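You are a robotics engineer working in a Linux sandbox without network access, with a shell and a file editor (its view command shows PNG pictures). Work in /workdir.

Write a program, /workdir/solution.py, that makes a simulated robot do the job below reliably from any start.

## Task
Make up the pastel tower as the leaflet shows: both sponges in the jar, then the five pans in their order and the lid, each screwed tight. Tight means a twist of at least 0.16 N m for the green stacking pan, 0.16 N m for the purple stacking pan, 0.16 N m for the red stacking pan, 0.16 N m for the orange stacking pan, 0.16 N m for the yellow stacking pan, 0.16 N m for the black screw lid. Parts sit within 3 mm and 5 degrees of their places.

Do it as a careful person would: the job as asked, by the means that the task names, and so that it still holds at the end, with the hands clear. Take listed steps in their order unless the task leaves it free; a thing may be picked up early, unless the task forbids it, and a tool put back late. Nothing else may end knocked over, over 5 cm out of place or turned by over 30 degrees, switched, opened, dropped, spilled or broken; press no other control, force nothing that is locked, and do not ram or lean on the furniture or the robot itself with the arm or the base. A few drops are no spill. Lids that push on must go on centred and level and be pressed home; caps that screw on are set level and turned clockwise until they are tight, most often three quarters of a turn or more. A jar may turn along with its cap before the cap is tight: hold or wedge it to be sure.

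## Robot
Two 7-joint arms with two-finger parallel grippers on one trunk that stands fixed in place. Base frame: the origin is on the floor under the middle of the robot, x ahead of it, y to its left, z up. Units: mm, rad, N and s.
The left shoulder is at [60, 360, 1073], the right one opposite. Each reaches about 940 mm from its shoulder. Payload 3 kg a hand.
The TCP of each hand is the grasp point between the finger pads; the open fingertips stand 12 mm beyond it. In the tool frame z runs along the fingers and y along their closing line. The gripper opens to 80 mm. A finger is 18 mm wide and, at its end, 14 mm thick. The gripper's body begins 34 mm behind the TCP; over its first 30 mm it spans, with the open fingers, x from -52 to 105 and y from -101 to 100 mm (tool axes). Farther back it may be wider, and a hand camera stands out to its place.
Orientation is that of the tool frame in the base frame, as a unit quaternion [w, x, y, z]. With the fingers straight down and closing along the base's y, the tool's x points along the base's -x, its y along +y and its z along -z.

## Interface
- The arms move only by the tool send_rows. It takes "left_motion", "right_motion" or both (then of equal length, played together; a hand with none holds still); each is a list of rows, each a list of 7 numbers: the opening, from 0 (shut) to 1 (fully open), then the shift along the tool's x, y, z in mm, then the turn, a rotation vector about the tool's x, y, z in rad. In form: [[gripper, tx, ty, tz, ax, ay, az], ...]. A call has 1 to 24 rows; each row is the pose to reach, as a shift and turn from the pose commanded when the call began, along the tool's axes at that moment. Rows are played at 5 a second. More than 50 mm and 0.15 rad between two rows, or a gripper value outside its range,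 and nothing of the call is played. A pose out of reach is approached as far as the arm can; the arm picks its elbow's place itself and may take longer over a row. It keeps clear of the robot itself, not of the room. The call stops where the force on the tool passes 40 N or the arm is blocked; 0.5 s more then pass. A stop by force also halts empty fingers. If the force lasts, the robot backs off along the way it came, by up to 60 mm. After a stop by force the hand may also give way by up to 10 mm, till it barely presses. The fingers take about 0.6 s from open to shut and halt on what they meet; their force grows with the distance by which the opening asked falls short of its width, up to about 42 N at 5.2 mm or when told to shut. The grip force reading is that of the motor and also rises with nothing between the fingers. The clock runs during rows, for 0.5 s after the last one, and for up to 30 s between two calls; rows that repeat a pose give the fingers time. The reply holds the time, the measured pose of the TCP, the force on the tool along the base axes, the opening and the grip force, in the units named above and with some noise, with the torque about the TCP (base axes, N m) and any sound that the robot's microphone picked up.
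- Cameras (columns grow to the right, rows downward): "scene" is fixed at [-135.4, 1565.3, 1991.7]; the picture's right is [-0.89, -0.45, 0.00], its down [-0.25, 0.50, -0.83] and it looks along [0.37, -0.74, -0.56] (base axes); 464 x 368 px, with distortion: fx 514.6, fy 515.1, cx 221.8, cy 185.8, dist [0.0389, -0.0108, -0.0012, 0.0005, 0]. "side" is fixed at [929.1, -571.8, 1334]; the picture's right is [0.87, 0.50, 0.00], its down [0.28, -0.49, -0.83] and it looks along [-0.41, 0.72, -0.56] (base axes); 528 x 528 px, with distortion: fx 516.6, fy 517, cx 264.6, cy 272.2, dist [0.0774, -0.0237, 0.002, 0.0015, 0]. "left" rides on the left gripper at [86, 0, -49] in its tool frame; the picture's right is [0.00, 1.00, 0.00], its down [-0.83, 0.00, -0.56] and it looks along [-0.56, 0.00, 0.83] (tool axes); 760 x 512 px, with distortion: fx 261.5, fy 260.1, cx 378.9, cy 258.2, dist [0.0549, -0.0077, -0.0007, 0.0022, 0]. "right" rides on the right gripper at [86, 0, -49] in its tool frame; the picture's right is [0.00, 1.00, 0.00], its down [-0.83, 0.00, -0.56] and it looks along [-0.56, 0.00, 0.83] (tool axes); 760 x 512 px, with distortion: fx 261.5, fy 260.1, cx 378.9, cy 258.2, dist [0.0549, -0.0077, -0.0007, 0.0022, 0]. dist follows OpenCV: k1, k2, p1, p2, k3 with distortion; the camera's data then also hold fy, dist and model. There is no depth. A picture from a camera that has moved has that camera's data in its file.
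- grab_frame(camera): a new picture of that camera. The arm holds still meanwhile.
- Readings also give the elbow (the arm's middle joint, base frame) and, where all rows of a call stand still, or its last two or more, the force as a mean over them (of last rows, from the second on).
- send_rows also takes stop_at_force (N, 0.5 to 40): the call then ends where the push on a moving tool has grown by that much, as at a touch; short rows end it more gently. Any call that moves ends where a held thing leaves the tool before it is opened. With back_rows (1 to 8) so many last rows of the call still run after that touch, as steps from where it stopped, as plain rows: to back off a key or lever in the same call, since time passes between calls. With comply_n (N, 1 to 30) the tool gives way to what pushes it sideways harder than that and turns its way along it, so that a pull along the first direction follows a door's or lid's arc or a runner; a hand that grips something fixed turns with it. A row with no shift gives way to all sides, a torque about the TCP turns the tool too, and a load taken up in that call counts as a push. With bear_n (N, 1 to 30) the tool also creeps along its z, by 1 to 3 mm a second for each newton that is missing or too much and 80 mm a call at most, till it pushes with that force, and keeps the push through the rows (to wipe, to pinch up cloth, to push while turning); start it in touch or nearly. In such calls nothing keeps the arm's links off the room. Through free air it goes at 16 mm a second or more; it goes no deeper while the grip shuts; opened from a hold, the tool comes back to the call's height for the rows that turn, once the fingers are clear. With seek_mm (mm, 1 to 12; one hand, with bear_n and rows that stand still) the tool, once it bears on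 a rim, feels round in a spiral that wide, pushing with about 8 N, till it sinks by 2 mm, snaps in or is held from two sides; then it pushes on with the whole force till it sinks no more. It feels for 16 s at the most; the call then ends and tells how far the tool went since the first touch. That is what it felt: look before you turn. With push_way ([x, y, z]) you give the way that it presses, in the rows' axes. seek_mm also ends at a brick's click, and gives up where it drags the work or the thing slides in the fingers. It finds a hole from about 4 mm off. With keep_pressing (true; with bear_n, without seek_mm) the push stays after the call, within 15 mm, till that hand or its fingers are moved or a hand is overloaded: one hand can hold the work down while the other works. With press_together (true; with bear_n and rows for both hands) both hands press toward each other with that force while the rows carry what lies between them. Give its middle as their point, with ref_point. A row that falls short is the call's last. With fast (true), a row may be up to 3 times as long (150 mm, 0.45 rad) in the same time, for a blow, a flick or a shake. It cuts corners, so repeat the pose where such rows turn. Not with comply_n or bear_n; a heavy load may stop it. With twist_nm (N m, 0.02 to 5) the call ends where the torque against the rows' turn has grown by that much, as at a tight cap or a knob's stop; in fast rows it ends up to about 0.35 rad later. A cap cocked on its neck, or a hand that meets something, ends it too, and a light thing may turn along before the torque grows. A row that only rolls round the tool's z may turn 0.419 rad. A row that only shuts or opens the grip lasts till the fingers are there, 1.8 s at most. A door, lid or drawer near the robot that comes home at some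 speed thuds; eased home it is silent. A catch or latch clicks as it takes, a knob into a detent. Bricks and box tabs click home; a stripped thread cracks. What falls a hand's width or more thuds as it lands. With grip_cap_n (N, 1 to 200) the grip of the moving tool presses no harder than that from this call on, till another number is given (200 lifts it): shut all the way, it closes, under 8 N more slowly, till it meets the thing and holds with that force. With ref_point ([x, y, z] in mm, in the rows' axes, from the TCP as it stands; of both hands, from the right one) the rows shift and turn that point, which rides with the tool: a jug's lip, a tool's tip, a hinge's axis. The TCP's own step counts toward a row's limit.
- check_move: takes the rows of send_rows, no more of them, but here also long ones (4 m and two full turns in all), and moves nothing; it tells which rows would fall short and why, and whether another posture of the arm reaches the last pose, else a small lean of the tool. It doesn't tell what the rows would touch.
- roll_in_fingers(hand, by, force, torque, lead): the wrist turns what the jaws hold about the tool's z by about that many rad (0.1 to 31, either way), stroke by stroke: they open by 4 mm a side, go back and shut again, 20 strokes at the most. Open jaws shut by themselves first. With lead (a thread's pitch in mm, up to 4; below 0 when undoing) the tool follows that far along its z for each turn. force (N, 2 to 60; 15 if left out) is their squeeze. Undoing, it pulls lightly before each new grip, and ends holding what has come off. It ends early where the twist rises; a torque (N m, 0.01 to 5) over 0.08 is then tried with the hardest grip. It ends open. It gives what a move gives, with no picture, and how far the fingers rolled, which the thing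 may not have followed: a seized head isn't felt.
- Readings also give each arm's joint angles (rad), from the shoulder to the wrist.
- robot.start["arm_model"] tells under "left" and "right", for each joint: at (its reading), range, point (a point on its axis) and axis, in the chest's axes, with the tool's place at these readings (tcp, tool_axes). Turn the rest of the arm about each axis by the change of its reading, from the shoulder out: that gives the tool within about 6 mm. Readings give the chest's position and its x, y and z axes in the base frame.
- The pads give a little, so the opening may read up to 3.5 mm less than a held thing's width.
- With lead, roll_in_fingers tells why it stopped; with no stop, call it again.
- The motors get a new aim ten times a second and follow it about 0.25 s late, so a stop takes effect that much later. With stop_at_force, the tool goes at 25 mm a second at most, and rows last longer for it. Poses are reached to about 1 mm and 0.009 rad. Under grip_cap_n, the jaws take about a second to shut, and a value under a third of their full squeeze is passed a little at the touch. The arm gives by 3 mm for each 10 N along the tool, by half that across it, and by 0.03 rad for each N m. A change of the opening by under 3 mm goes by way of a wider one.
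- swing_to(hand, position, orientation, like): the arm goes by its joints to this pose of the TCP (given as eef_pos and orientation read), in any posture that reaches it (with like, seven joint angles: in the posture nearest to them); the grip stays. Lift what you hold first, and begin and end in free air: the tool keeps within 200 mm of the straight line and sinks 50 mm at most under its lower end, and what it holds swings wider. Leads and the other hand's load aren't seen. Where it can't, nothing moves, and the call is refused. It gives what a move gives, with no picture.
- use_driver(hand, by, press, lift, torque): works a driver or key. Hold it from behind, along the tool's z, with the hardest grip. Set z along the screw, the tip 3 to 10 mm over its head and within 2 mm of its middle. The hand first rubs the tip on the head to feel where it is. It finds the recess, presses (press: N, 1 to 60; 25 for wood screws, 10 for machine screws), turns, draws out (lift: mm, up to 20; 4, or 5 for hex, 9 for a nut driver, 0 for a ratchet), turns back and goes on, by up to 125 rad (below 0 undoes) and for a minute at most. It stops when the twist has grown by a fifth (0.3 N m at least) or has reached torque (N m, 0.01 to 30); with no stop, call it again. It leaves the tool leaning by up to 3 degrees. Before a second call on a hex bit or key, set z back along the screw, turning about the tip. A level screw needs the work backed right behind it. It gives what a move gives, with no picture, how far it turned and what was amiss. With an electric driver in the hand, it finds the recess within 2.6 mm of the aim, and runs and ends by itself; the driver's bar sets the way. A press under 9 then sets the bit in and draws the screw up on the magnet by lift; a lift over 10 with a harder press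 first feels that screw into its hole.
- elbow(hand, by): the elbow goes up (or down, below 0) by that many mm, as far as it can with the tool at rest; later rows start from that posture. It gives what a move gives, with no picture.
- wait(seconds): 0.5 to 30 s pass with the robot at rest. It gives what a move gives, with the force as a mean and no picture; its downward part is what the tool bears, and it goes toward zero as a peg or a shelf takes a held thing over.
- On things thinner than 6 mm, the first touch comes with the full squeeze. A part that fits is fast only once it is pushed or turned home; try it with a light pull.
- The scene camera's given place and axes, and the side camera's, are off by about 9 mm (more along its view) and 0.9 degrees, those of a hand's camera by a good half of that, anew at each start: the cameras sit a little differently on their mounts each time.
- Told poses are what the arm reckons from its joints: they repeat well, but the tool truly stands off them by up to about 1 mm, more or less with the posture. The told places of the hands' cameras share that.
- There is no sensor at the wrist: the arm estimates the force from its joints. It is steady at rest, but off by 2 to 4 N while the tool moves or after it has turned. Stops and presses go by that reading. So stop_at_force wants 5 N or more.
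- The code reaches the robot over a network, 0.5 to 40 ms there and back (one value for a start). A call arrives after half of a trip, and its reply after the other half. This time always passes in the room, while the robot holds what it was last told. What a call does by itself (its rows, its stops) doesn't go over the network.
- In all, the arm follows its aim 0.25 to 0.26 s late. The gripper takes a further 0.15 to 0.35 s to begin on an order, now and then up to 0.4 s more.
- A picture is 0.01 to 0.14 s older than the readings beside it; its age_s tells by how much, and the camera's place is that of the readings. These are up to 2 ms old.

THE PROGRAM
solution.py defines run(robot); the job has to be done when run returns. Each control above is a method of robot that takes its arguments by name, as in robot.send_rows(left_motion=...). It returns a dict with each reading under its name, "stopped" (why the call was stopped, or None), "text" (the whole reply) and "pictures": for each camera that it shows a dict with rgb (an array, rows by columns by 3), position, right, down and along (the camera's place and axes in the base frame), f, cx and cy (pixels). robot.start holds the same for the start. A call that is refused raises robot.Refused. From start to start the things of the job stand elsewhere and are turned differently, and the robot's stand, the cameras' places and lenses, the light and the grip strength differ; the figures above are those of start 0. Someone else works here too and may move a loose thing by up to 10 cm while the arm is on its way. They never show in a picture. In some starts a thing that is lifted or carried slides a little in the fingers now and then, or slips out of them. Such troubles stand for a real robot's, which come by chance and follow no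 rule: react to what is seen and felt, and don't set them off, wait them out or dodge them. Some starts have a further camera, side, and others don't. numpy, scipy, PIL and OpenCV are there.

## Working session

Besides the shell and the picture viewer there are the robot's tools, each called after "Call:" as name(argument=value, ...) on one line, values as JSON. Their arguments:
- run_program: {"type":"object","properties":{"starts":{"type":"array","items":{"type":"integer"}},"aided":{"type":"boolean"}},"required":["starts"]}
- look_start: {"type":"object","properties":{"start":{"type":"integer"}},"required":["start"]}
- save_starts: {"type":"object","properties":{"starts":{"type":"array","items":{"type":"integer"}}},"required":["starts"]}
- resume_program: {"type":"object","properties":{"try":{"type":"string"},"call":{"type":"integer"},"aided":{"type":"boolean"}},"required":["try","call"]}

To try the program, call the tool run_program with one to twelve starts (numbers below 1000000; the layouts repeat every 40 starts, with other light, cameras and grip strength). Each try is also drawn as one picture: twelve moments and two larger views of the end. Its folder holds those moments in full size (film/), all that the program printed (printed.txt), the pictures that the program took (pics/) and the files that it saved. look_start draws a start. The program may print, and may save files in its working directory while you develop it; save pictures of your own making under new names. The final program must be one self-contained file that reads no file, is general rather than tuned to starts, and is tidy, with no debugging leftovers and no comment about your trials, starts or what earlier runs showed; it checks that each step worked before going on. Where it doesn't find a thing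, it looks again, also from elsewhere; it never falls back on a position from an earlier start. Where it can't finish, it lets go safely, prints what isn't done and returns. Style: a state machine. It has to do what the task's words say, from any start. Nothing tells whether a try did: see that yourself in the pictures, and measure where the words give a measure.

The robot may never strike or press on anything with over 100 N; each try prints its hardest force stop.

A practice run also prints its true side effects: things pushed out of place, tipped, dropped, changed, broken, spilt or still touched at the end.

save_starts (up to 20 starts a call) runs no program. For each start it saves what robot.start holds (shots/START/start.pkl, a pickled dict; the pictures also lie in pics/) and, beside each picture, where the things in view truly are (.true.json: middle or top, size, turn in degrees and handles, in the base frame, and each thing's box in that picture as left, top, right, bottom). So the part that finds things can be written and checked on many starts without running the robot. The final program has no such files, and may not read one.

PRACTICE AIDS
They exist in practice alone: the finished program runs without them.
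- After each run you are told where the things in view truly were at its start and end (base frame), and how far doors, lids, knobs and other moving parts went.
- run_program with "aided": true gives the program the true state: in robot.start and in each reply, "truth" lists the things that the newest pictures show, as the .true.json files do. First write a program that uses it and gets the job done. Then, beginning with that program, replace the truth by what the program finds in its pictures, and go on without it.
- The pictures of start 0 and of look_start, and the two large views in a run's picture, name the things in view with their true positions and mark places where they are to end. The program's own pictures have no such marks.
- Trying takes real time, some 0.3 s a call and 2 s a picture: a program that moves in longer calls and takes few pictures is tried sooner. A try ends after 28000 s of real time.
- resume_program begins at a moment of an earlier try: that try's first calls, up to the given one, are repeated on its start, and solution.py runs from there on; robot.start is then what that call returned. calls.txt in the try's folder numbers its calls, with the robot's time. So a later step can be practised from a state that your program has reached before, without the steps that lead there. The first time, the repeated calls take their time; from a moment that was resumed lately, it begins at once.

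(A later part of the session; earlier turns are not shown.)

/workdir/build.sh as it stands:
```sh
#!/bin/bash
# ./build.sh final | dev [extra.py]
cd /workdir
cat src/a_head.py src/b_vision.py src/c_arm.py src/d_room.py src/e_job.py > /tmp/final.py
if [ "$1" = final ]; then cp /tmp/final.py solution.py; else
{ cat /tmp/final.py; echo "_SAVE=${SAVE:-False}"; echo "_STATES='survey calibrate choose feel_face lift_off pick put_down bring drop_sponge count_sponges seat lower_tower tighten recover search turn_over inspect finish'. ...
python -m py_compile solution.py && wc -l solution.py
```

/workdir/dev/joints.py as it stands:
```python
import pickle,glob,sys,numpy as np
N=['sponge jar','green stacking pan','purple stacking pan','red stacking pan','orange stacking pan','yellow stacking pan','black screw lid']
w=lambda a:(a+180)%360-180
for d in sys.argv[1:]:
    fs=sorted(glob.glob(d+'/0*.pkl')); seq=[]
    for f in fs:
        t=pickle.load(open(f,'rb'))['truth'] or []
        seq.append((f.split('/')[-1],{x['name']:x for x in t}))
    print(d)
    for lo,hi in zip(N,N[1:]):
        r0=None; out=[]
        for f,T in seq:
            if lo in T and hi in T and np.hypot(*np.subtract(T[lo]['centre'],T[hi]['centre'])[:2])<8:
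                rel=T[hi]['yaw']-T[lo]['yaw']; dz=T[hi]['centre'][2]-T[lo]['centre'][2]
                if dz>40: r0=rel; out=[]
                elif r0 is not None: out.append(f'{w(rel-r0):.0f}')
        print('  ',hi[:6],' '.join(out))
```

View /tmp/m56.png

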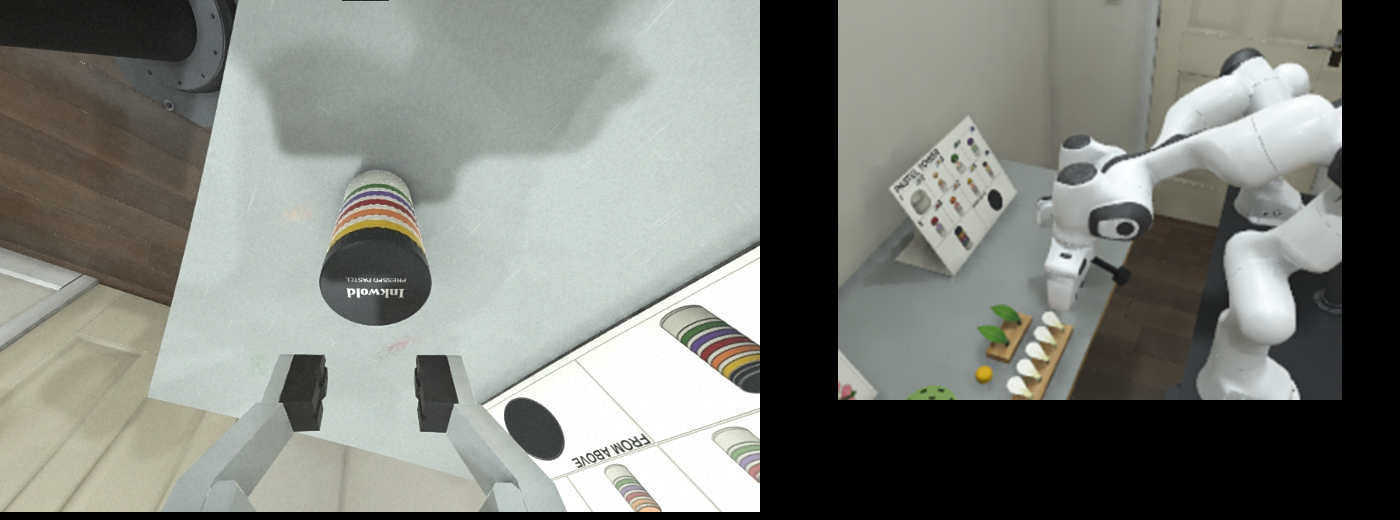

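```bash
cd /workdir; cat dev/harness.py; SAVE=True ./build.sh dev
```

```text
# ======== development harness (never part of the final file)
import time as _time, pickle as _pickle, functools as _ft
np.set_printoptions(precision=1, suppress=True, linewidth=220)
_T0=_time.time(); _N=[0]; _LAST={}; _JOB=[None]; _STATE=['']; _TRUTH={}
_KN={'sponge jar':'jar','round tinting sponge':'sponge','black screw lid':'lid',**{k.name.split()[0]+' stacking pan':k.name for k in PANS}}
_LOG=open('log.txt','w')
import builtins as _b
def _log(*a): _b.print(*a,file=_LOG,flush=True)
class _Budget(BaseException): pass
class _Proxy:
    def __init__(s,r): s._r=r; s.start=r.start; s.Refused=r.Refused
    def __getattr__(s,n):
        f=getattr(s._r,n)
        def g(**k):
            _N[0]+=1
            if _N[0]>1100 or _time.time()-_T0>2500: raise _Budget()
            rep=f(**k); _LAST.update(rep)
            h='left' if 'left_motion' in k or k.get('hand')=='left' else 'right'
            if n=='grab_frame':
                T=[(_KN[t['name']],t) for t in rep.get('truth') or [] if t['name'] in _KN]
                _TRUTH['now']=T
                if _SAVE: _pickle.dump(dict(pic=rep['pictures'][k['camera']],truth=rep.get('truth'),read={a:b for a,b in _LAST.items() if a not in('pictures','truth','text')},mount={a.name:a.camera.mount for a in _JOB[0].arms},colour={a.name:a.camera.table_colour for a in _JOB[0].arms}),open(f'{_N[0]:04d}_{_STATE[0]}.pkl','wb'))
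                p=np.array(_LAST[k['camera']+'_eef_pos'])
                _log(f'  {_N[0]} look',' | '.join(f"{a[:3]} {t['centre']} y{t['yaw']:.0f} t{t['tilt']}" for a,t in T if gap(t['centre'],p)<40))
            elif h+'_eef_pos' in rep:
                R=Rotation.from_quat(np.roll(rep[h+'_orientation'],-1)).as_matrix()
                x=[l for l in rep['text'].split('\n') if not l.startswith(('left_','right_','chest','time_s','right joints','left joints','stopped in','stops so far','hardest press'))]
                _log(f"  {_N[0]} {h[0]} t{rep['time_s']:.1f} n{len(k.get(h+'_motion',[]))} {np.array(rep[h+'_eef_pos'])} y{np.degrees(np.arctan2(-R[0,1],R[1,1])):.0f} F{np.array(rep.get(h+'_mean force',rep[h+'_ft_force']))} Tz{rep[h+'_ft_torque'][2]} w{rep[h+'_gripper_width']} g{rep[h+'_grasp_force']} q{np.array(rep[h+'_joint angles'])[[0,1,2,6]]}",(rep['stopped'] or '').replace('the force on the tool changed by as much as was asked','touch').split(';')[0][:130],str(x)[:200] if x else '')
            return rep
        return g
def _wrap(name):
    f=getattr(Job,name)
    @_ft.wraps(f)
    def g(self,*a,**k):
        _STATE[0]=name; gr=self.grasp
        _log(f'== {name} done={self.done} rt={_time.time()-_T0:.0f}', f'{gr.arm.name} {gr.part.kind.name} {gr.part.place} yaw{np.degrees(gr.yaw):.0f} tilt{gr.tilt} room{gr.room:.1f}' if gr and name=='pick' else '')
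        try: return f(self,*a,**k)
        except Setback as e: _log('!! SETBACK',e); raise
    setattr(Job,name,g)
for _n in _STATES:
    if hasattr(Job,_n): _wrap(_n)
_d=Job.drive
def _drive(self):
    h=_d(self); _log('     heights',np.round(h,2).tolist()); return h
Job.drive=_drive
_p=print
def print(*a): _log('PRINT',*a); _p(*[str(x)[:90] for x in a])
_m=View.measure
def _measure(self,kind,guess,leeway=5.0):
    s=_m(self,kind,guess,leeway)
    if leeway!=6.0 and _JOB[0].arm and gap(guess,_JOB[0].arm.position)<30: _log(f'     fit {kind.name} {s.top[0]:.2f} {s.top[1]:.2f} {s.top[2]:.1f} swell {s.swell:.2f} sup {s.support:.2f}')
    return s
View.measure=_measure
def run(robot):
    job=Job(_Proxy(robot)); _JOB[0]=job
    _pre(job)
    try: job.run()
    except _Budget: print('BUDGET')
    except Exception:
        import traceback; _log(traceback.format_exc()); print('CRASH see log')
    print('calls',_N[0],'real',round(_time.time()-_T0))
1470 solution.py
```

Call:
run_program(starts=[32,33,34,35,36,37,38,39,2,16], aided=true)

```text
start 32: the program ran to its end; ended at 849 s after 494 calls; force stops 0; side effects: none; picture: runs/025_start32/film.png
truly, at the start (base frame, mm): sponge jar middle [576.0, 204.0, 757.0], turned 29.0 degrees; round tinting sponge middle [467.0, 161.0, 747.0], turned 88.0 degrees; round tinting sponge middle [624.0, -117.0, 747.0], turned 44.0 degrees; green stacking pan middle [602.0, -203.0, 750.0], turned 132.0 degrees; purple stacking pan middle [588.0, 112.0, 750.0], turned -1.0 degrees; red stacking pan middle [530.0, -95.0, 750.0], turned -179.0 degrees; orange stacking pan middle [565.0, -6.0, 750.0], turned 121.0 degrees; yellow stacking pan middle [726.0, 240.0, 750.0], turned 164.0 degrees; black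 screw lid middle [718.0, -82.0, 746.0], turned 14.0 degrees; small petal middle [492.0, 400.0, 772.0], turned 0.0 degrees; small petal middle [492.0, 450.0, 772.0], turned 0.0 degrees; crepe leaf middle [614.0, 415.0, 770.0], turned 0.0 degrees; small petal middle [492.0, 500.0, 772.0], turned 0.0 degrees; crepe leaf middle [614.0, 485.0, 770.0], turned 0.0 degrees; petal drying bar middle [588.0, 450.0, 750.0], turned -90.0 degrees; petal drying bar middle [478.0, 500.0, 750.0], turned -90.0 degrees
truly, at the end (base frame, mm): sponge jar middle [699.0, 46.0, 757.0], turned -129.0 degrees; round tinting sponge middle [699.0, 46.0, 751.0], turned -69.0 degrees; round tinting sponge middle [701.0, 47.0, 765.0], turned -114.0 degrees; green stacking pan middle [699.0, 46.0, 778.0], turned -17.0 degrees; purple stacking pan middle [699.0, 46.0, 792.0], turned -28.0 degrees; red stacking pan middle [699.0, 46.0, 806.0], turned -42.0 degrees; orange stacking pan middle [699.0, 46.0, 820.0], turned 15.0 degrees; yellow stacking pan middle [699.0, 46.0, 834.0], turned -127.0 degrees; black screw lid middle [699.0, 46.0, 845.0], turned -35.0 degrees; small petal middle [492.0, 450.0, 772.0], turned 0.0 degrees; small petal middle [492.0, 400.0, 772.0], turned 0.0 degrees; small petal middle [492.0, 500.0, 772.0], turned 0.0 degrees; small petal middle [492.0, 550.0, 772.0], turned 0.0 degrees; petal drying bar middle [478.0, 500.0, 750.0], turned -90.0 degrees; small petal middle [492.0, 600.0, 772.0], turned 0.0 degrees; crepe leaf middle [614.0, 415.0, 770.0], turned 0.0 degrees
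Setback in bring: stopped in row 12 (right hand): the held thing left the tool; the comman
Setback in bring: stopped in row 14 (left hand): the held thing left the tool; the command
The tower is made up.
calls 494 real 1201

start 33: the program ran to its end; ended at 779 s after 446 calls; force stops 0; side effects: none; picture: runs/025_start33/film.png
truly, at the start (base frame, mm): sponge jar middle [747.0, -176.0, 757.0], turned -138.0 degrees; round tinting sponge middle [681.0, -73.0, 747.0], turned -178.0 degrees; round tinting sponge middle [647.0, 101.0, 747.0], turned 73.0 degrees; green stacking pan middle [601.0, -71.0, 750.0], turned 97.0 degrees; purple stacking pan middle [778.0, 228.0, 750.0], turned -159.0 degrees; red stacking pan middle [574.0, -160.0, 750.0], turned -9.0 degrees; orange stacking pan middle [640.0, 203.0, 750.0], turned -112.0 degrees; yellow stacking pan middle [764.0, 107.0, 750.0], turned 9.0 degrees; black screw lid middle [786.0, -72.0, 746.0], turned 62.0 degrees; small petal middle [542.0, 400.0, 772.0], turned 0.0 degrees; crepe leaf middle [664.0, 415.0, 770.0], turned 0.0 degrees; small petal middle [542.0, 450.0, 772.0], turned 0.0 degrees; small petal middle [542.0, 500.0, 772.0], turned 0.0 degrees; petal drying bar middle [638.0, 450.0, 750.0], turned -90.0 degrees; crepe leaf middle [664.0, 485.0, 770.0], turned 0.0 degrees; petal drying bar middle [528.0, 500.0, 750.0], turned -90.0 degrees
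truly, at the end (base frame, mm): sponge jar middle [565.0, 65.0, 757.0], turned 133.0 degrees; round tinting sponge middle [565.0, 65.0, 765.0], turned -17.0 degrees; green stacking pan middle [565.0, 65.0, 778.0], turned 13.0 degrees; purple stacking pan middle [565.0, 65.0, 792.0], turned -116.0 degrees; red stacking pan middle [565.0, 65.0, 806.0], turned -160.0 degrees; orange stacking pan middle [565.0, 65.0, 820.0], turned -135.0 degrees; yellow stacking pan middle [565.0, 65.0, 834.0], turned 148.0 degrees; black screw lid middle [565.0, 65.0, 845.0], turned 117.0 degrees; small petal middle [542.0, 450.0, 772.0], turned 0.0 degrees; small petal middle [542.0, 500.0, 772.0], turned 0.0 degrees; small petal middle [542.0, 400.0, 772.0], turned 0.0 degrees; small petal middle [542.0, 550.0, 772.0], turned 0.0 degrees; petal drying bar middle [528.0, 500.0, 750.0], turned -90.0 degrees; small petal middle [542.0, 600.0, 772.0], turned 0.0 degrees; crepe leaf middle [664.0, 485.0, 770.0], turned 0.0 degrees; crepe leaf middle [664.0, 415.0, 770.0], turned 0.0 degrees
Setback in put_down: stopped in row 7 (right hand): the held thing left the tool; the comm
The lid does not sit true in the fingers; it is taken afresh.
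The tower is made up.
calls 446 real 1078

start 34: the program ran to its end; ended at 711 s after 409 calls; force stops 0; side effects: none; picture: runs/025_start34/film.png
truly, at the start (base frame, mm): sponge jar middle [694.0, 121.0, 757.0], turned -172.0 degrees; round tinting sponge middle [701.0, -202.0, 747.0], turned 39.0 degrees; round tinting sponge middle [607.0, -78.0, 747.0], turned -137.0 degrees; green stacking pan middle [618.0, -278.0, 750.0], turned 147.0 degrees; purple stacking pan middle [583.0, 63.0, 750.0], turned 161.0 degrees; red stacking pan middle [475.0, -213.0, 750.0], turned 112.0 degrees; orange stacking pan middle [539.0, 145.0, 750.0], turned -7.0 degrees; yellow stacking pan middle [624.0, 226.0, 750.0], turned 142.0 degrees; black screw lid middle [709.0, -281.0, 746.0], turned -68.0 degrees; crepe leaf middle [614.0, 365.0, 770.0], turned 0.0 degrees; small petal middle [492.0, 350.0, 772.0], turned 0.0 degrees; crepe leaf middle [614.0, 435.0, 770.0], turned 0.0 degrees; petal drying bar middle [588.0, 400.0, 750.0], turned -90.0 degrees; small petal middle [492.0, 400.0, 772.0], turned 0.0 degrees; small petal middle [492.0, 450.0, 772.0], turned 0.0 degrees; petal drying bar middle [478.0, 450.0, 750.0], turned -90.0 degrees
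truly, at the end (base frame, mm): sponge jar middle [677.0, -54.0, 757.0], turned 109.0 degrees; round tinting sponge middle [678.0, -52.0, 765.0], turned -40.0 degrees; round tinting sponge middle [677.0, -54.0, 751.0], turned 145.0 degrees; green stacking pan middle [677.0, -54.0, 778.0], turned 74.0 degrees; purple stacking pan middle [677.0, -54.0, 792.0], turned -142.0 degrees; red stacking pan middle [677.0, -54.0, 806.0], turned -21.0 degrees; orange stacking pan middle [677.0, -54.0, 820.0], turned -16.0 degrees; yellow stacking pan middle [677.0, -54.0, 834.0], turned -53.0 degrees; black screw lid middle [677.0, -54.0, 845.0], turned -74.0 degrees; small petal middle [492.0, 450.0, 772.0], turned 0.0 degrees; small petal middle [492.0, 400.0, 772.0], turned 0.0 degrees; small petal middle [492.0, 350.0, 772.0], turned 0.0 degrees; petal drying bar middle [478.0, 450.0, 750.0], turned -90.0 degrees; crepe leaf middle [614.0, 435.0, 770.0], turned 0.0 degrees; crepe leaf middle [614.0, 365.0, 770.0], turned 0.0 degrees; petal drying bar middle [588.0, 400.0, 750.0], turned -90.0 degrees
The tower is made up.
calls 409 real 996

start 35: the program ran to its end; ended at 768 s after 439 calls; force stops 0; side effects: none; picture: runs/025_start35/film.png
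truly, at the start (base frame, mm): sponge jar middle [729.0, -221.0, 757.0], turned -34.0 degrees; round tinting sponge middle [552.0, 203.0, 747.0], turned -52.0 degrees; round tinting sponge middle [453.0, 114.0, 747.0], turned -37.0 degrees; green stacking pan middle [520.0, -67.0, 750.0], turned 166.0 degrees; purple stacking pan middle [549.0, 54.0, 750.0], turned -158.0 degrees; red stacking pan middle [679.0, -58.0, 750.0], turned -107.0 degrees; orange stacking pan middle [669.0, 66.0, 750.0], turned -38.0 degrees; yellow stacking pan middle [456.0, 17.0, 750.0], turned -19.0 degrees; black screw lid middle [530.0, -149.0, 746.0], turned 14.0 degrees; crepe leaf middle [614.0, 365.0, 770.0], turned 0.0 degrees; small petal middle [492.0, 350.0, 772.0], turned 0.0 degrees; petal drying bar middle [588.0, 400.0, 750.0], turned -90.0 degrees; crepe leaf middle [614.0, 435.0, 770.0], turned 0.0 degrees; leaflet middle [923.0, -30.0, 873.0], turned -82.0 degrees; small petal middle [492.0, 400.0, 772.0], turned 0.0 degrees; small petal middle [492.0, 450.0, 772.0], turned 0.0 degrees
truly, at the end (base frame, mm): sponge jar middle [626.0, 173.0, 757.0], turned -114.0 degrees; round tinting sponge middle [627.0, 172.0, 765.0], turned -132.0 degrees; round tinting sponge middle [626.0, 171.0, 751.0], turned -116.0 degrees; green stacking pan middle [626.0, 173.0, 778.0], turned 93.0 degrees; purple stacking pan middle [626.0, 173.0, 792.0], turned -100.0 degrees; red stacking pan middle [626.0, 173.0, 806.0], turned 99.0 degrees; orange stacking pan middle [626.0, 173.0, 820.0], turned -27.0 degrees; yellow stacking pan middle [626.0, 173.0, 834.0], turned 128.0 degrees; black screw lid middle [626.0, 173.0, 845.0], turned -43.0 degrees; small petal middle [492.0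, 450.0, 772.0], turned 0.0 degrees; small petal middle [492.0, 400.0, 772.0], turned 0.0 degrees; small petal middle [492.0, 500.0, 772.0], turned 0.0 degrees; small petal middle [492.0, 350.0, 772.0], turned 0.0 degrees; small petal middle [492.0, 550.0, 772.0], turned 0.0 degrees; petal drying bar middle [478.0, 450.0, 750.0], turned -90.0 degrees; crepe leaf middle [614.0, 435.0, 770.0], turned 0.0 degrees
The red pan does not sit true in the fingers; it is taken afresh.
The yellow pan does not sit true in the fingers; it is taken afresh.
The tower is made up.
calls 439 real 1057

start 36: the program ran to its end; ended at 696 s after 402 calls; force stops 0; side effects: none; picture: runs/025_start36/film.png
truly, at the start (base frame, mm): sponge jar middle [746.0, 183.0, 757.0], turned 39.0 degrees; round tinting sponge middle [517.0, -175.0, 747.0], turned -20.0 degrees; round tinting sponge middle [558.0, -250.0, 747.0], turned 92.0 degrees; green stacking pan middle [786.0, -97.0, 750.0], turned -137.0 degrees; purple stacking pan middle [571.0, 99.0, 750.0], turned 154.0 degrees; red stacking pan middle [640.0, -147.0, 750.0], turned -148.0 degrees; orange stacking pan middle [632.0, 212.0, 750.0], turned 23.0 degrees; yellow stacking pan middle [722.0, 74.0, 750.0], turned -53.0 degrees; black screw lid middle [680.0, -49.0, 746.0], turned 143.0 degrees; small petal middle [542.0, 350.0, 772.0], turned 0.0 degrees; small petal middle [542.0, 400.0, 772.0], turned 0.0 degrees; small petal middle [542.0, 450.0, 772.0], turned 0.0 degrees; crepe leaf middle [664.0, 365.0, 770.0], turned 0.0 degrees; petal drying bar middle [528.0, 450.0, 750.0], turned -90.0 degrees; small petal middle [542.0, 500.0, 772.0], turned 0.0 degrees; petal drying bar middle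 [638.0, 400.0, 750.0], turned -90.0 degrees
truly, at the end (base frame, mm): sponge jar middle [520.0, -56.0, 757.0], turned -121.0 degrees; round tinting sponge middle [521.0, -56.0, 765.0], turned 180.0 degrees; round tinting sponge middle [521.0, -55.0, 751.0], turned -68.0 degrees; green stacking pan middle [520.0, -56.0, 778.0], turned 164.0 degrees; purple stacking pan middle [520.0, -56.0, 792.0], turned 124.0 degrees; red stacking pan middle [520.0, -56.0, 806.0], turned 2.0 degrees; orange stacking pan middle [520.0, -56.0, 820.0], turned -63.0 degrees; yellow stacking pan middle [520.0, -56.0, 834.0], turned 80.0 degrees; black screw lid middle [520.0, -56.0, 845.0], turned 91.0 degrees; small petal middle [542.0, 450.0, 772.0], turned 0.0 degrees; small petal middle [542.0, 400.0, 772.0], turned 0.0 degrees; small petal middle [542.0, 500.0, 772.0], turned 0.0 degrees; small petal middle [542.0, 350.0, 772.0], turned 0.0 degrees; small petal middle [542.0, 550.0, 772.0], turned 0.0 degrees; petal drying bar middle [528.0, 450.0, 750.0], turned -90.0 degrees; crepe leaf middle [664.0, 435.0, 770.0], turned 0.0 degrees
The purple pan does not sit true in the fingers; it is taken afresh.
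The tower is made up.
calls 402 real 1039

start 37: the program ran to its end; ended at 828 s after 468 calls; force stops 0; side effects: none; picture: runs/025_start37/film.png
truly, at the start (base frame, mm): sponge jar middle [700.0, -114.0, 757.0], turned 163.0 degrees; round tinting sponge middle [503.0, 131.0, 747.0], turned -128.0 degrees; round tinting sponge middle [482.0, -116.0, 747.0], turned -3.0 degrees; green stacking pan middle [730.0, -218.0, 750.0], turned 14.0 degrees; purple stacking pan middle [750.0, 280.0, 750.0], turned 12.0 degrees; red stacking pan middle [582.0, -152.0, 750.0], turned 1.0 degrees; orange stacking pan middle [799.0, 111.0, 750.0], turned -10.0 degrees; yellow stacking pan middle [694.0, 1.0, 750.0], turned 172.0 degrees; black screw lid middle [539.0, 3.0, 746.0], turned 72.0 degrees; crepe leaf middle [664.0, 415.0, 770.0], turned 0.0 degrees; small petal middle [542.0, 400.0, 772.0], turned 0.0 degrees; small petal middle [542.0, 450.0, 772.0], turned 0.0 degrees; petal drying bar middle [638.0, 450.0, 750.0], turned -90.0 degrees; crepe leaf middle [664.0, 485.0, 770.0], turned 0.0 degrees; small petal middle [542.0, 500.0, 772.0], turned 0.0 degrees; petal drying bar middle [528.0, 500.0, 750.0], turned -90.0 degrees
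truly, at the end (base frame, mm): sponge jar middle [641.0, 127.0, 757.0], turned -147.0 degrees; round tinting sponge middle [641.0, 126.0, 751.0], turned -78.0 degrees; round tinting sponge middle [640.0, 125.0, 765.0], turned 47.0 degrees; green stacking pan middle [641.0, 127.0, 778.0], turned 160.0 degrees; purple stacking pan middle [641.0, 127.0, 792.0], turned 124.0 degrees; red stacking pan middle [641.0, 127.0, 806.0], turned -100.0 degrees; orange stacking pan middle [641.0, 127.0, 820.0], turned 14.0 degrees; yellow stacking pan middle [641.0, 127.0, 834.0], turned -7.0 degrees; black screw lid middle [641.0, 127.0, 845.0], turned -15.0 degrees; small petal middle [542.0, 450.0, 772.0], turned 0.0 degrees; small petal middle [542.0, 500.0, 772.0], turned 0.0 degrees; small petal middle [542.0, 400.0, 772.0], turned 0.0 degrees; small petal middle [542.0, 550.0, 772.0], turned 0.0 degrees; petal drying bar middle [528.0, 500.0, 750.0], turned -90.0 degrees; small petal middle [542.0, 600.0, 772.0], turned 0.0 degrees; crepe leaf middle [664.0, 485.0, 770.0], turned 0.0 degrees
Setback in pick: the green pan is not where it was
The tower is made up.
calls 468 real 1081

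start 38: the program ran to its end; ended at 1458 s after 834 calls; force stops 0; side effects: none; picture: runs/025_start38/film.png
truly, at the start (base frame, mm): sponge jar middle [699.0, -281.0, 757.0], turned 108.0 degrees; round tinting sponge middle [586.0, -53.0, 747.0], turned 19.0 degrees; round tinting sponge middle [438.0, -181.0, 747.0], turned 20.0 degrees; green stacking pan middle [467.0, -328.0, 750.0], turned 144.0 degrees; purple stacking pan middle [562.0, 49.0, 750.0], turned 19.0 degrees; red stacking pan middle [526.0, -170.0, 750.0], turned 65.0 degrees; orange stacking pan middle [631.0, 146.0, 750.0], turned -126.0 degrees; yellow stacking pan middle [704.0, 16.0, 750.0], turned -172.0 degrees; black screw lid middle [746.0, -83.0, 746.0], turned -70.0 degrees; crepe leaf middle [614.0, 315.0, 770.0], turned 0.0 degrees; small petal middle [492.0, 300.0, 772.0], turned 0.0 degrees; crepe leaf middle [614.0, 385.0, 770.0], turned 0.0 degrees; small petal middle [492.0, 350.0, 772.0], turned 0.0 degrees; petal drying bar middle [588.0, 350.0, 750.0], turned -90.0 degrees; small petal middle [492.0, 400.0, 772.0], turned 0.0 degrees; petal drying bar middle [478.0, 400.0, 750.0], turned -90.0 degrees
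truly, at the end (base frame, mm): sponge jar middle [646.0, -151.0, 757.0], turned -49.0 degrees; round tinting sponge middle [647.0, -151.0, 765.0], turned -140.0 degrees; round tinting sponge middle [648.0, -150.0, 751.0], turned -138.0 degrees; green stacking pan middle [646.0, -151.0, 778.0], turned -9.0 degrees; purple stacking pan middle [646.0, -151.0, 792.0], turned 110.0 degrees; red stacking pan middle [646.0, -151.0, 806.0], turned 20.0 degrees; orange stacking pan middle [646.0, -151.0, 820.0], turned 17.0 degrees; yellow stacking pan middle [646.0, -151.0, 834.0], turned 155.0 degrees; black screw lid middle [646.0, -151.0, 845.0], turned 177.0 degrees; small petal middle [492.0, 450.0, 772.0], turned 0.0 degrees; small petal middle [492.0, 400.0, 772.0], turned 0.0 degrees; small petal middle [492.0, 350.0, 772.0], turned 0.0 degrees; petal drying bar middle [478.0, 400.0, 750.0], turned -90.0 degrees; small petal middle [492.0, 300.0, 772.0], turned 0.0 degrees; crepe leaf middle [614.0, 385.0, 770.0], turned 0.0 degrees; crepe leaf middle [614.0, 315.0, 770.0], turned 0.0 degrees
Setback in tighten: the green pan is not tight yet
Setback in bring: stopped in row 12 (left hand): the held thing left the tool; the command
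The purple pan does not sit true in the fingers; it is taken afresh.
Setback in tighten: the purple pan is not tight yet
Setback in tighten: the red pan is not tight yet
Setback in tighten: the lid is not tight yet
The tower is made up.
calls 834 real 1792

start 39: the program ran to its end; ended at 757 s after 434 calls; force stops 0; side effects: none; picture: runs/025_start39/film.png
truly, at the start (base frame, mm): sponge jar middle [676.0, -64.0, 757.0], turned -92.0 degrees; round tinting sponge middle [584.0, 133.0, 747.0], turned 169.0 degrees; round tinting sponge middle [494.0, 91.0, 747.0], turned -20.0 degrees; green stacking pan middle [597.0, -229.0, 750.0], turned 72.0 degrees; purple stacking pan middle [784.0, -60.0, 750.0], turned 13.0 degrees; red stacking pan middle [503.0, -160.0, 750.0], turned 119.0 degrees; orange stacking pan middle [761.0, 163.0, 750.0], turned -78.0 degrees; yellow stacking pan middle [621.0, 46.0, 750.0], turned -33.0 degrees; black screw lid middle [516.0, -28.0, 746.0], turned -89.0 degrees; crepe leaf middle [664.0, 365.0, 770.0], turned 0.0 degrees; small petal middle [542.0, 350.0, 772.0], turned 0.0 degrees; small petal middle [542.0, 400.0, 772.0], turned 0.0 degrees; crepe leaf middle [664.0, 435.0, 770.0], turned 0.0 degrees; petal drying bar middle [638.0, 400.0, 750.0], turned -90.0 degrees; small petal middle [542.0, 450.0, 772.0], turned 0.0 degrees; petal drying bar middle [528.0, 450.0, 750.0], turned -90.0 degrees
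truly, at the end (base frame, mm): sponge jar middle [650.0, -104.0, 757.0], turned 165.0 degrees; round tinting sponge middle [649.0, -105.0, 765.0], turned 66.0 degrees; round tinting sponge middle [650.0, -103.0, 751.0], turned -124.0 degrees; green stacking pan middle [650.0, -104.0, 778.0], turned -24.0 degrees; purple stacking pan middle [650.0, -104.0, 792.0], turned -153.0 degrees; red stacking pan middle [650.0, -104.0, 806.0], turned -37.0 degrees; orange stacking pan middle [650.0, -104.0, 820.0], turned -114.0 degrees; yellow stacking pan middle [650.0, -104.0, 834.0], turned 102.0 degrees; black screw lid middle [650.0, -104.0, 845.0], turned -142.0 degrees; small petal middle [542.0, 450.0, 772.0], turned 0.0 degrees; small petal middle [542.0, 400.0, 772.0], turned 0.0 degrees; small petal middle [542.0, 350.0, 772.0], turned 0.0 degrees; petal drying bar middle [528.0, 450.0, 750.0], turned -90.0 degrees; crepe leaf middle [664.0, 435.0, 770.0], turned 0.0 degrees; crepe leaf middle [664.0, 365.0, 770.0], turned 0.0 degrees; petal drying bar middle [638.0, 400.0, 750.0], turned -90.0 degrees
The green pan does not sit true in the fingers; it is taken afresh.
The yellow pan does not sit true in the fingers; it is taken afresh.
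The tower is made up.
calls 434 real 1113

start 2: the program ran to its end; ended at 829 s after 476 calls; force stops 0; side effects: none; picture: runs/025_start2/film.png
truly, at the start (base frame, mm): sponge jar middle [653.0, -169.0, 757.0], turned -26.0 degrees; round tinting sponge middle [832.0, -49.0, 747.0], turned 180.0 degrees; round tinting sponge middle [660.0, 67.0, 747.0], turned -19.0 degrees; green stacking pan middle [786.0, -367.0, 750.0], turned -10.0 degrees; purple stacking pan middle [569.0, -116.0, 750.0], turned 176.0 degrees; red stacking pan middle [651.0, -276.0, 750.0], turned -25.0 degrees; orange stacking pan middle [787.0, -261.0, 750.0], turned -62.0 degrees; yellow stacking pan middle [775.0, 33.0, 750.0], turned -38.0 degrees; black screw lid middle [634.0, -392.0, 746.0], turned 155.0 degrees; small petal middle [592.0, 250.0, 772.0], turned 0.0 degrees; small petal middle [592.0, 300.0, 772.0], turned 0.0 degrees; crepe leaf middle [714.0, 265.0, 770.0], turned 0.0 degrees; small petal middle [592.0, 350.0, 772.0], turned 0.0 degrees; petal drying bar middle [578.0, 350.0, 750.0], turned -90.0 degrees; petal drying bar middle [688.0, 300.0, 750.0], turned -90.0 degrees; crepe leaf middle [714.0, 335.0, 770.0], turned 0.0 degrees
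truly, at the end (base frame, mm): sponge jar middle [583.0, 32.0, 757.0], turned -58.0 degrees; round tinting sponge middle [582.0, 33.0, 751.0], turned 150.0 degrees; round tinting sponge middle [582.0, 34.0, 765.0], turned -52.0 degrees; green stacking pan middle [583.0, 32.0, 778.0], turned -35.0 degrees; purple stacking pan middle [583.0, 32.0, 792.0], turned -83.0 degrees; red stacking pan middle [583.0, 32.0, 806.0], turned -163.0 degrees; orange stacking pan middle [583.0, 32.0, 820.0], turned -72.0 degrees; yellow stacking pan middle [583.0, 32.0, 834.0], turned 96.0 degrees; black screw lid middle [583.0, 32.0, 845.0], turned 102.0 degrees; small petal middle [592.0, 450.0, 772.0], turned 0.0 degrees; small petal middle [592.0, 400.0, 772.0], turned 0.0 degrees; small petal middle [592.0, 350.0, 772.0], turned 0.0 degrees; small petal middle [592.0, 300.0, 772.0], turned 0.0 degrees; petal drying bar middle [578.0, 350.0, 750.0], turned -90.0 degrees; small petal middle [592.0, 250.0, 772.0], turned 0.0 degrees; crepe leaf middle [714.0, 335.0, 770.0], turned 0.0 degrees
The sponge does not sit true in the fingers; it is taken afresh.
Setback in bring: stopped in row 15 (right hand): the held thing left the tool; the comman
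The tower is made up.
calls 476 real 1098

start 16: the program ran to its end; ended at 672 s after 385 calls; force stops 0; side effects: none; picture: runs/025_start16/film.png
truly, at the start (base frame, mm): sponge jar middle [483.0, -123.0, 757.0], turned -115.0 degrees; round tinting sponge middle [468.0, -15.0, 747.0], turned -169.0 degrees; round tinting sponge middle [576.0, -304.0, 747.0], turned -91.0 degrees; green stacking pan middle [591.0, -148.0, 750.0], turned -53.0 degrees; purple stacking pan middle [686.0, -43.0, 750.0], turned 103.0 degrees; red stacking pan middle [580.0, -10.0, 750.0], turned 92.0 degrees; orange stacking pan middle [723.0, 197.0, 750.0], turned -31.0 degrees; yellow stacking pan middle [636.0, 137.0, 750.0], turned 87.0 degrees; black screw lid middle [751.0, -181.0, 746.0], turned -155.0 degrees; crepe leaf middle [614.0, 365.0, 770.0], turned 0.0 degrees; small petal middle [492.0, 350.0, 772.0], turned 0.0 degrees; crepe leaf middle [614.0, 435.0, 770.0], turned 0.0 degrees; petal drying bar middle [588.0, 400.0, 750.0], turned -90.0 degrees; small petal middle [492.0, 400.0, 772.0], turned 0.0 degrees; small petal middle [492.0, 450.0, 772.0], turned 0.0 degrees; leaflet middle [921.0, 46.0, 873.0], turned -90.0 degrees
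truly, at the end (base frame, mm): sponge jar middle [528.0, 96.0, 757.0], turned 149.0 degrees; round tinting sponge middle [527.0, 96.0, 765.0], turned 95.0 degrees; round tinting sponge middle [527.0, 97.0, 751.0], turned 161.0 degrees; green stacking pan middle [528.0, 96.0, 778.0], turned -154.0 degrees; purple stacking pan middle [528.0, 96.0, 792.0], turned 129.0 degrees; red stacking pan middle [528.0, 96.0, 806.0], turned -128.0 degrees; orange stacking pan middle [528.0, 96.0, 820.0], turned -129.0 degrees; yellow stacking pan middle [528.0, 96.0, 834.0], turned 145.0 degrees; black screw lid middle [528.0, 96.0, 845.0], turned 51.0 degrees; small petal middle [492.0, 450.0, 772.0], turned 0.0 degrees; small petal middle [492.0, 500.0, 772.0], turned 0.0 degrees; small petal middle [492.0, 400.0, 772.0], turned 0.0 degrees; small petal middle [492.0, 550.0, 772.0], turned 0.0 degrees; small petal middle [492.0, 350.0, 772.0], turned 0.0 degrees; petal drying bar middle [478.0, 450.0, 750.0], turned -90.0 degrees; crepe leaf middle [614.0, 435.0, 770.0], turned 0.0 degrees
The tower is made up.
calls 385 real 1004
```

```bash
cd /workdir; python dev/joints.py runs/025_*/ ; grep -E "heights|==|SETBACK" runs/025_start38/log.txt | cut -c1-150
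```

```text
runs/025_start16/
   green  -180 9 9 9 9 9 9 9 9 9 9 9 9 9 9 9 0 0 0 0 1 0 0 0 0 0 0
   purple 178 10 10 10 10 10 9 9 9 9 9 1 1 1 1 0 -1 -1 -1 -1 -1 0
   red st 176 9 9 9 9 9 0 0 0 0 1 0 0 0 0 0 -1
   orange 142 1 1 1 1 0 0 0 0 0 0 0
   yellow 155 -1 -1 -1 -1 -1 0
   black  144 6
runs/025_start2/
   green  177 7 7 7 7 7 7 7 7 7 7 7 7 7 7 7 7 7 7 7 7 6 6 6 6 7 7 7 7 7 6 7 7 7 7 6 6 7
   purple -180 6 6 6 6 6 6 6 6 6 6 6 6 6 6 6 7 7 7 7 6 6 6 6 6 7 6 6 6 6 7 6 6
   red st -180 7 7 7 7 8 6 6 6 6 6 6 6 6 6 6 6 5
   orange 159 6 6 6 6 5 6 6 6 6 5 5 5
   yellow 132 5 5 5 5 6 6 6
   black  178 6 6
runs/025_start32/
   green  -176 11 11 11 11 11 10 10 10 10 11 10 10 10 10 10 10 10 10 10 10 10 10 10 10 10 7 7 7 7 7 7 7 7 7 7 7 7 7 7 7 7 7 7 7 7 7 7 7 7
   purple 140 10 10 10 10 9 10 10 10 10 10 10 10 10 10 10 10 10 10 10 10 7 7 7 7 7 7 7 7 7 7 7 7 7 7 7 7 6 7 7 7 7 6 6 6
   red st 176 12 12 12 12 12 12 12 12 12 12 12 12 12 12 11 6 6 6 6 6 6 6 6 6 6 6 6 6 6 6 6 7 6 6 6 6 7 7 7
   orange 139 6 6 6 6 6 6 6 6 6 6 6 6 6 6 6 6 6 6 6 6 6 6 5 6
   yellow 7 7 74 13 13 13 13 12 13 12
   black  179 10 8
runs/025_start33/
   green  -179 9 9 9 9 10 9 9 9 9 9 8 8 8 8 8 8 8 8 8 7 7 7 7 7 7 7 7 7 6 6 6
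   purple 141 10 10 10 10 11 7 7 7 7 8 7 7 7 7 8 6 6 6 6 6 6 6 6 7 6 6
   red st 174 7 7 7 7 7 7 7 7 7 7 6 6 6 6 6 6 6 6 6 6 6
   orange 144 8 8 8 8 7 7 7 7 7 7 7 7 7 7 6 6
   yellow 136 7 7 7 7 7 7 7 7 6 6 6
   black  -180 7 7
runs/025_start34/
   green  175 10 10 10 10 10 8 8 8 8 8 8 8 8 8 8 7 7 7 7 7 7 7 7 7 7 6 6
   purple 137 8 8 8 8 8 9 9 9 9 8 8 8 8 8 8 8 8 8 8 7 7 7
   red st 178 8 8 8 8 8 7 7 7 7 7 7 7 7 7 7 6 6
   orange 130 7 7 7 7 7 7 7 7 7 8 7 7
   yellow 162 9 9 9 9 8 6 6
   black  179 8 7
runs/025_start35/
   green  -177 8 8 8 8 8 8 8 8 8 8 8 8 8 8 8 8 8 8 8 8 8 8 8 8 8 8 8 8 8 8 8 8 8 7 6
   purple 148 10 10 10 10 10 10 10 10 10 9 9 9 9 9 8 8 8 8 8 8 8 8 9 8 8 8 8 9 7 7
   red st 147 10 10 10 10 9 10 10 10 10 10 10 10 10 9 10 10 10 10 9 7 8
   orange 164 9 9 9 9 9 9 9 9 9 9 9 9 9 9 7 7
   yellow 154 10 10 10 10 10 8 7
   black  175 8 8
runs/025_start36/
   green  -180 7 7 7 7 7 7 7 7 6 7 7 7 7 6 7 7 7 7 7 7 7 7 7 7 7 7 7 7 7 7 7
   purple 125 8 8 8 8 9 7 7 7 7 7 7 7 7 7 7 7 7 7 7 7 7 6
   red st -180 7 7 7 7 7 7 7 7 7 7 7 7 7 7 6 6 6
   orange 85 8 8 8 8 8 8 8 8 8 8 7 7
   yellow 128 8 8 8 8 9 7 6
   black  177 6 6
runs/025_start37/
   green  -175 9 7 7 7 7 7 7 7 7 7 7 7 7 7 7 6 5 5 5 5 6 4 4 4 4 4 4 4 4
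   purple 150 6 6 6 6 6 6 6 6 6 7 6 6 6 6 5 4 3 3 3 3 3 3 4
   red st 172 5 5 5 5 5 2 2 2 2 2 1 1 1 1 1 1 1 0
   orange 146 6 6 6 6 6 3 4 4 4 4 4 3 4
   yellow 147 5 4 4 4 4 4 4 4
   black  145 9 7
runs/025_start38/
   green  -134 0 0 1 1 1 1 1 1 1 1 1 1 0 0 0 0 0 0 0 0 0 0 0 0 0 0 0 0 0 0 0 0 0 0 1 1 1 1 1 1 1 1 1 1 1 1 1 0 1 1 1 1 1 1 1 1 1 1 1 1 1 1 1 1 0 0 0 0 0 1 0 0 0 0 0 1 1 1 0 0 0 0 0 0 0 0 0 1
   purple -180 6 6 5 4 4 4 4 4 4 4 4 4 4 4 4 4 4 4 4 0 0 0 0 0 0 0 0 0 0 0 0 0 0 0 0 0 0 0 0 1 1 1 1 0 0 0 0 1 1 1 1 1 1 1 1 1 0
   red st -178 5 5 1 1 1 1 1 1 1 1 1 1 1 1 1 1 1 1 1 1 1 1 0 0 0 0 1 1 0 0 0 0 0 0 0 0 0 0 0 0
   orange 120 8 8 8 8 7 8 8 8 8 8 7 5 5 5 5 5 5 5 5 5 5 5 5
   yellow 127 7 7 7 7 7 7 6 6 5 5 5 5 5 5 5 5 5 5
   black  179 7 5 5 5 5 5 5 5 5 5 5 5 5
runs/025_start39/
   green  132 10 10 10 10 10 6 6 6 6 6 6 6 6 6 6 6 6 6 6 6 6 6 6 6 6 6 6 6 6 6 5
   purple 178 7 7 7 7 6 6 6 6 6 6 6 6 6 6 6 6 6 6 6 6 6 6 6 6 5 5
   red st 179 6 6 6 6 6 6 6 6 6 6 6 6 6 6 6 6 6 6 6 5 5
   orange 133 7 7 7 7 7 7 7 7 7 7 7 7 7 7 6 6
   yellow 128 9 9 9 9 8 6 5
   black  178 6 6
== survey done=0 rt=0 
== calibrate done=0 rt=115 
== choose done=0 rt=174 
== pick done=0 rt=174 right jar [ 698.1 -279.5] yaw-4 tilt0.0 room56.0
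== put_down done=0 rt=195 
== choose done=0 rt=215 
== pick done=0 rt=215 right sponge [ 438.2 -180.5] yaw-3 tilt0.0 room34.1
== bring done=0 rt=231 
== drop_sponge done=0 rt=245 
== count_sponges done=0 rt=250 
== choose done=1 rt=266 
== pick done=1 rt=266 right sponge [586.4 -52.4] yaw2 tilt0.0 room19.0
== bring done=1 rt=280 
== drop_sponge done=1 rt=289 
== count_sponges done=1 rt=295 
== choose done=2 rt=311 
== pick done=2 rt=311 right green pan [ 466.7 -325.1] yaw97 tilt0.0 room49.0
== bring done=2 rt=328 
== seat done=2 rt=343 
== tighten done=2 rt=369 
     heights [2.3, 2.0, 1.6, 1.0, 0.3, 0.1, -0.1]
     heights [0.8, 0.9, 0.5, 0.4, 0.2, 0.0, -0.1]
     heights [0.8, 0.8, 0.6, 0.7, 0.5, 0.2, 0.0]
     heights [1.0, 0.6, 0.5, 0.3, 0.1, -0.2, -0.3]
!! SETBACK the green pan is not tight yet
== recover done=2 rt=564 
== search done=2 rt=566 
== calibrate done=2 rt=605 
== choose done=2 rt=605 
== tighten done=2 rt=605 
     heights [-0.4, -0.3, -0.3, -0.3, -0.4, -0.5, -0.5]
== choose done=3 rt=655 
== pick done=3 rt=656 left purple pan [562.   49.2] yaw-3 tilt0.0 room29.8
== bring done=3 rt=674 
!! SETBACK stopped in row 12 (left hand): the held thing left the tool; the commanded pose is now the measured one
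== recover done=3 rt=677 
== search done=3 rt=678 
== calibrate done=3 rt=717 
== choose done=3 rt=717 
== feel_face done=3 rt=717 
== choose done=3 rt=730 
== pick done=3 rt=730 right purple pan [597.2 -30.1] yaw72 tilt0.0 room24.3
== bring done=3 rt=739 
== put_down done=3 rt=744 
== choose done=3 rt=756 
== pick done=3 rt=756 right purple pan [495.4 -80.9] yaw99 tilt0.0 room26.5
== bring done=3 rt=764 
== seat done=3 rt=772 
== tighten done=3 rt=794 
     heights [2.0, 1.8, 1.4, 0.7, 0.4, 0.2, 0.0]
     heights [0.8, 0.7, 0.8, 0.6, 0.5, 0.3, 0.1]
     heights [0.9, 0.7, 0.6, 0.5, 0.3, 0.0, 0.0]
     heights [0.9, 0.7, 0.6, 0.4, 0.3, 0.0, -0.1]
!! SETBACK the purple pan is not tight yet
== recover done=3 rt=967 
== search done=3 rt=969 
== calibrate done=3 rt=1006 
== choose done=3 rt=1006 
== tighten done=3 rt=1006 
     heights [-0.4, -0.3, -0.3, -0.4, -0.5, -0.4, -0.1]
== choose done=4 rt=1048 
== pick done=4 rt=1049 right red pan [ 526.  -169.7] yaw62 tilt0.0 room26.6
== bring done=4 rt=1065 
== seat done=4 rt=1075 
== tighten done=4 rt=1097 
     heights [2.4, 1.9, 1.5, 0.8, 0.7, 0.5, 0.2]
     heights [1.1, 1.0, 0.7, 0.7, 0.5, 0.3, 0.1]
     heights [1.1, 1.0, 0.8, 0.6, 0.5, 0.1, 0.0]
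     heights [0.9, 0.9, 0.7, 0.6, 0.4, 0.2, 0.1]
!! SETBACK the red pan is not tight yet
== recover done=4 rt=1259 
== search done=4 rt=1260 
== calibrate done=4 rt=1294 
== choose done=4 rt=1294 
== tighten done=4 rt=1294 
     heights [-0.4, -0.3, -0.4, -0.3, -0.2, -0.2, -0.4]
== choose done=5 rt=1342 
== pick done=5 rt=1342 left orange pan [630.9 146.9] yaw8 tilt0.0 room14.6
== bring done=5 rt=1356 
== seat done=5 rt=1363 
== tighten done=5 rt=1385 
     heights [0.6, 0.0, -0.3, -0.1, -0.1, 0.1, 0.1]
== choose done=6 rt=1431 
== pick done=6 rt=1431 left yellow pan [704.1  15.3] yaw0 tilt0.0 room30.5
== bring done=6 rt=1445 
== seat done=6 rt=1452 
== tighten done=6 rt=1475 
     heights [0.6, 0.4, 0.2, -0.1, -0.1, -0.1, -0.1]
== choose done=7 rt=1514 
== pick done=7 rt=1514 right lid [746.6 -83.3] yaw-7 tilt0.0 room18.6
== bring done=7 rt=1531 
== seat done=7 rt=1546 
== tighten done=7 rt=1573 
     heights [2.5, 2.2, 2.0, 1.3, 1.0, 0.9, 0.7]
     heights [1.3, 1.3, 1.2, 0.9, 0.7, 0.5, 0.3]
     heights [1.2, 1.4, 1.4, 1.2, 1.1, 0.9, 0.6]
     heights [1.3, 1.2, 1.1, 1.1, 1.0, 0.8, 0.6]
!! SETBACK the lid is not tight yet
== recover done=7 rt=1720 
== search done=7 rt=1721 
== calibrate done=7 rt=1748 
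== choose done=7 rt=1748 
== tighten done=7 rt=1748 
     heights [0.2, 0.2, 0.2, 0.2, 0.3, 0.2, 0.3]
== choose done=8 rt=1787 
== finish done=8 rt=1787 
== recover done=8 rt=1787 
```

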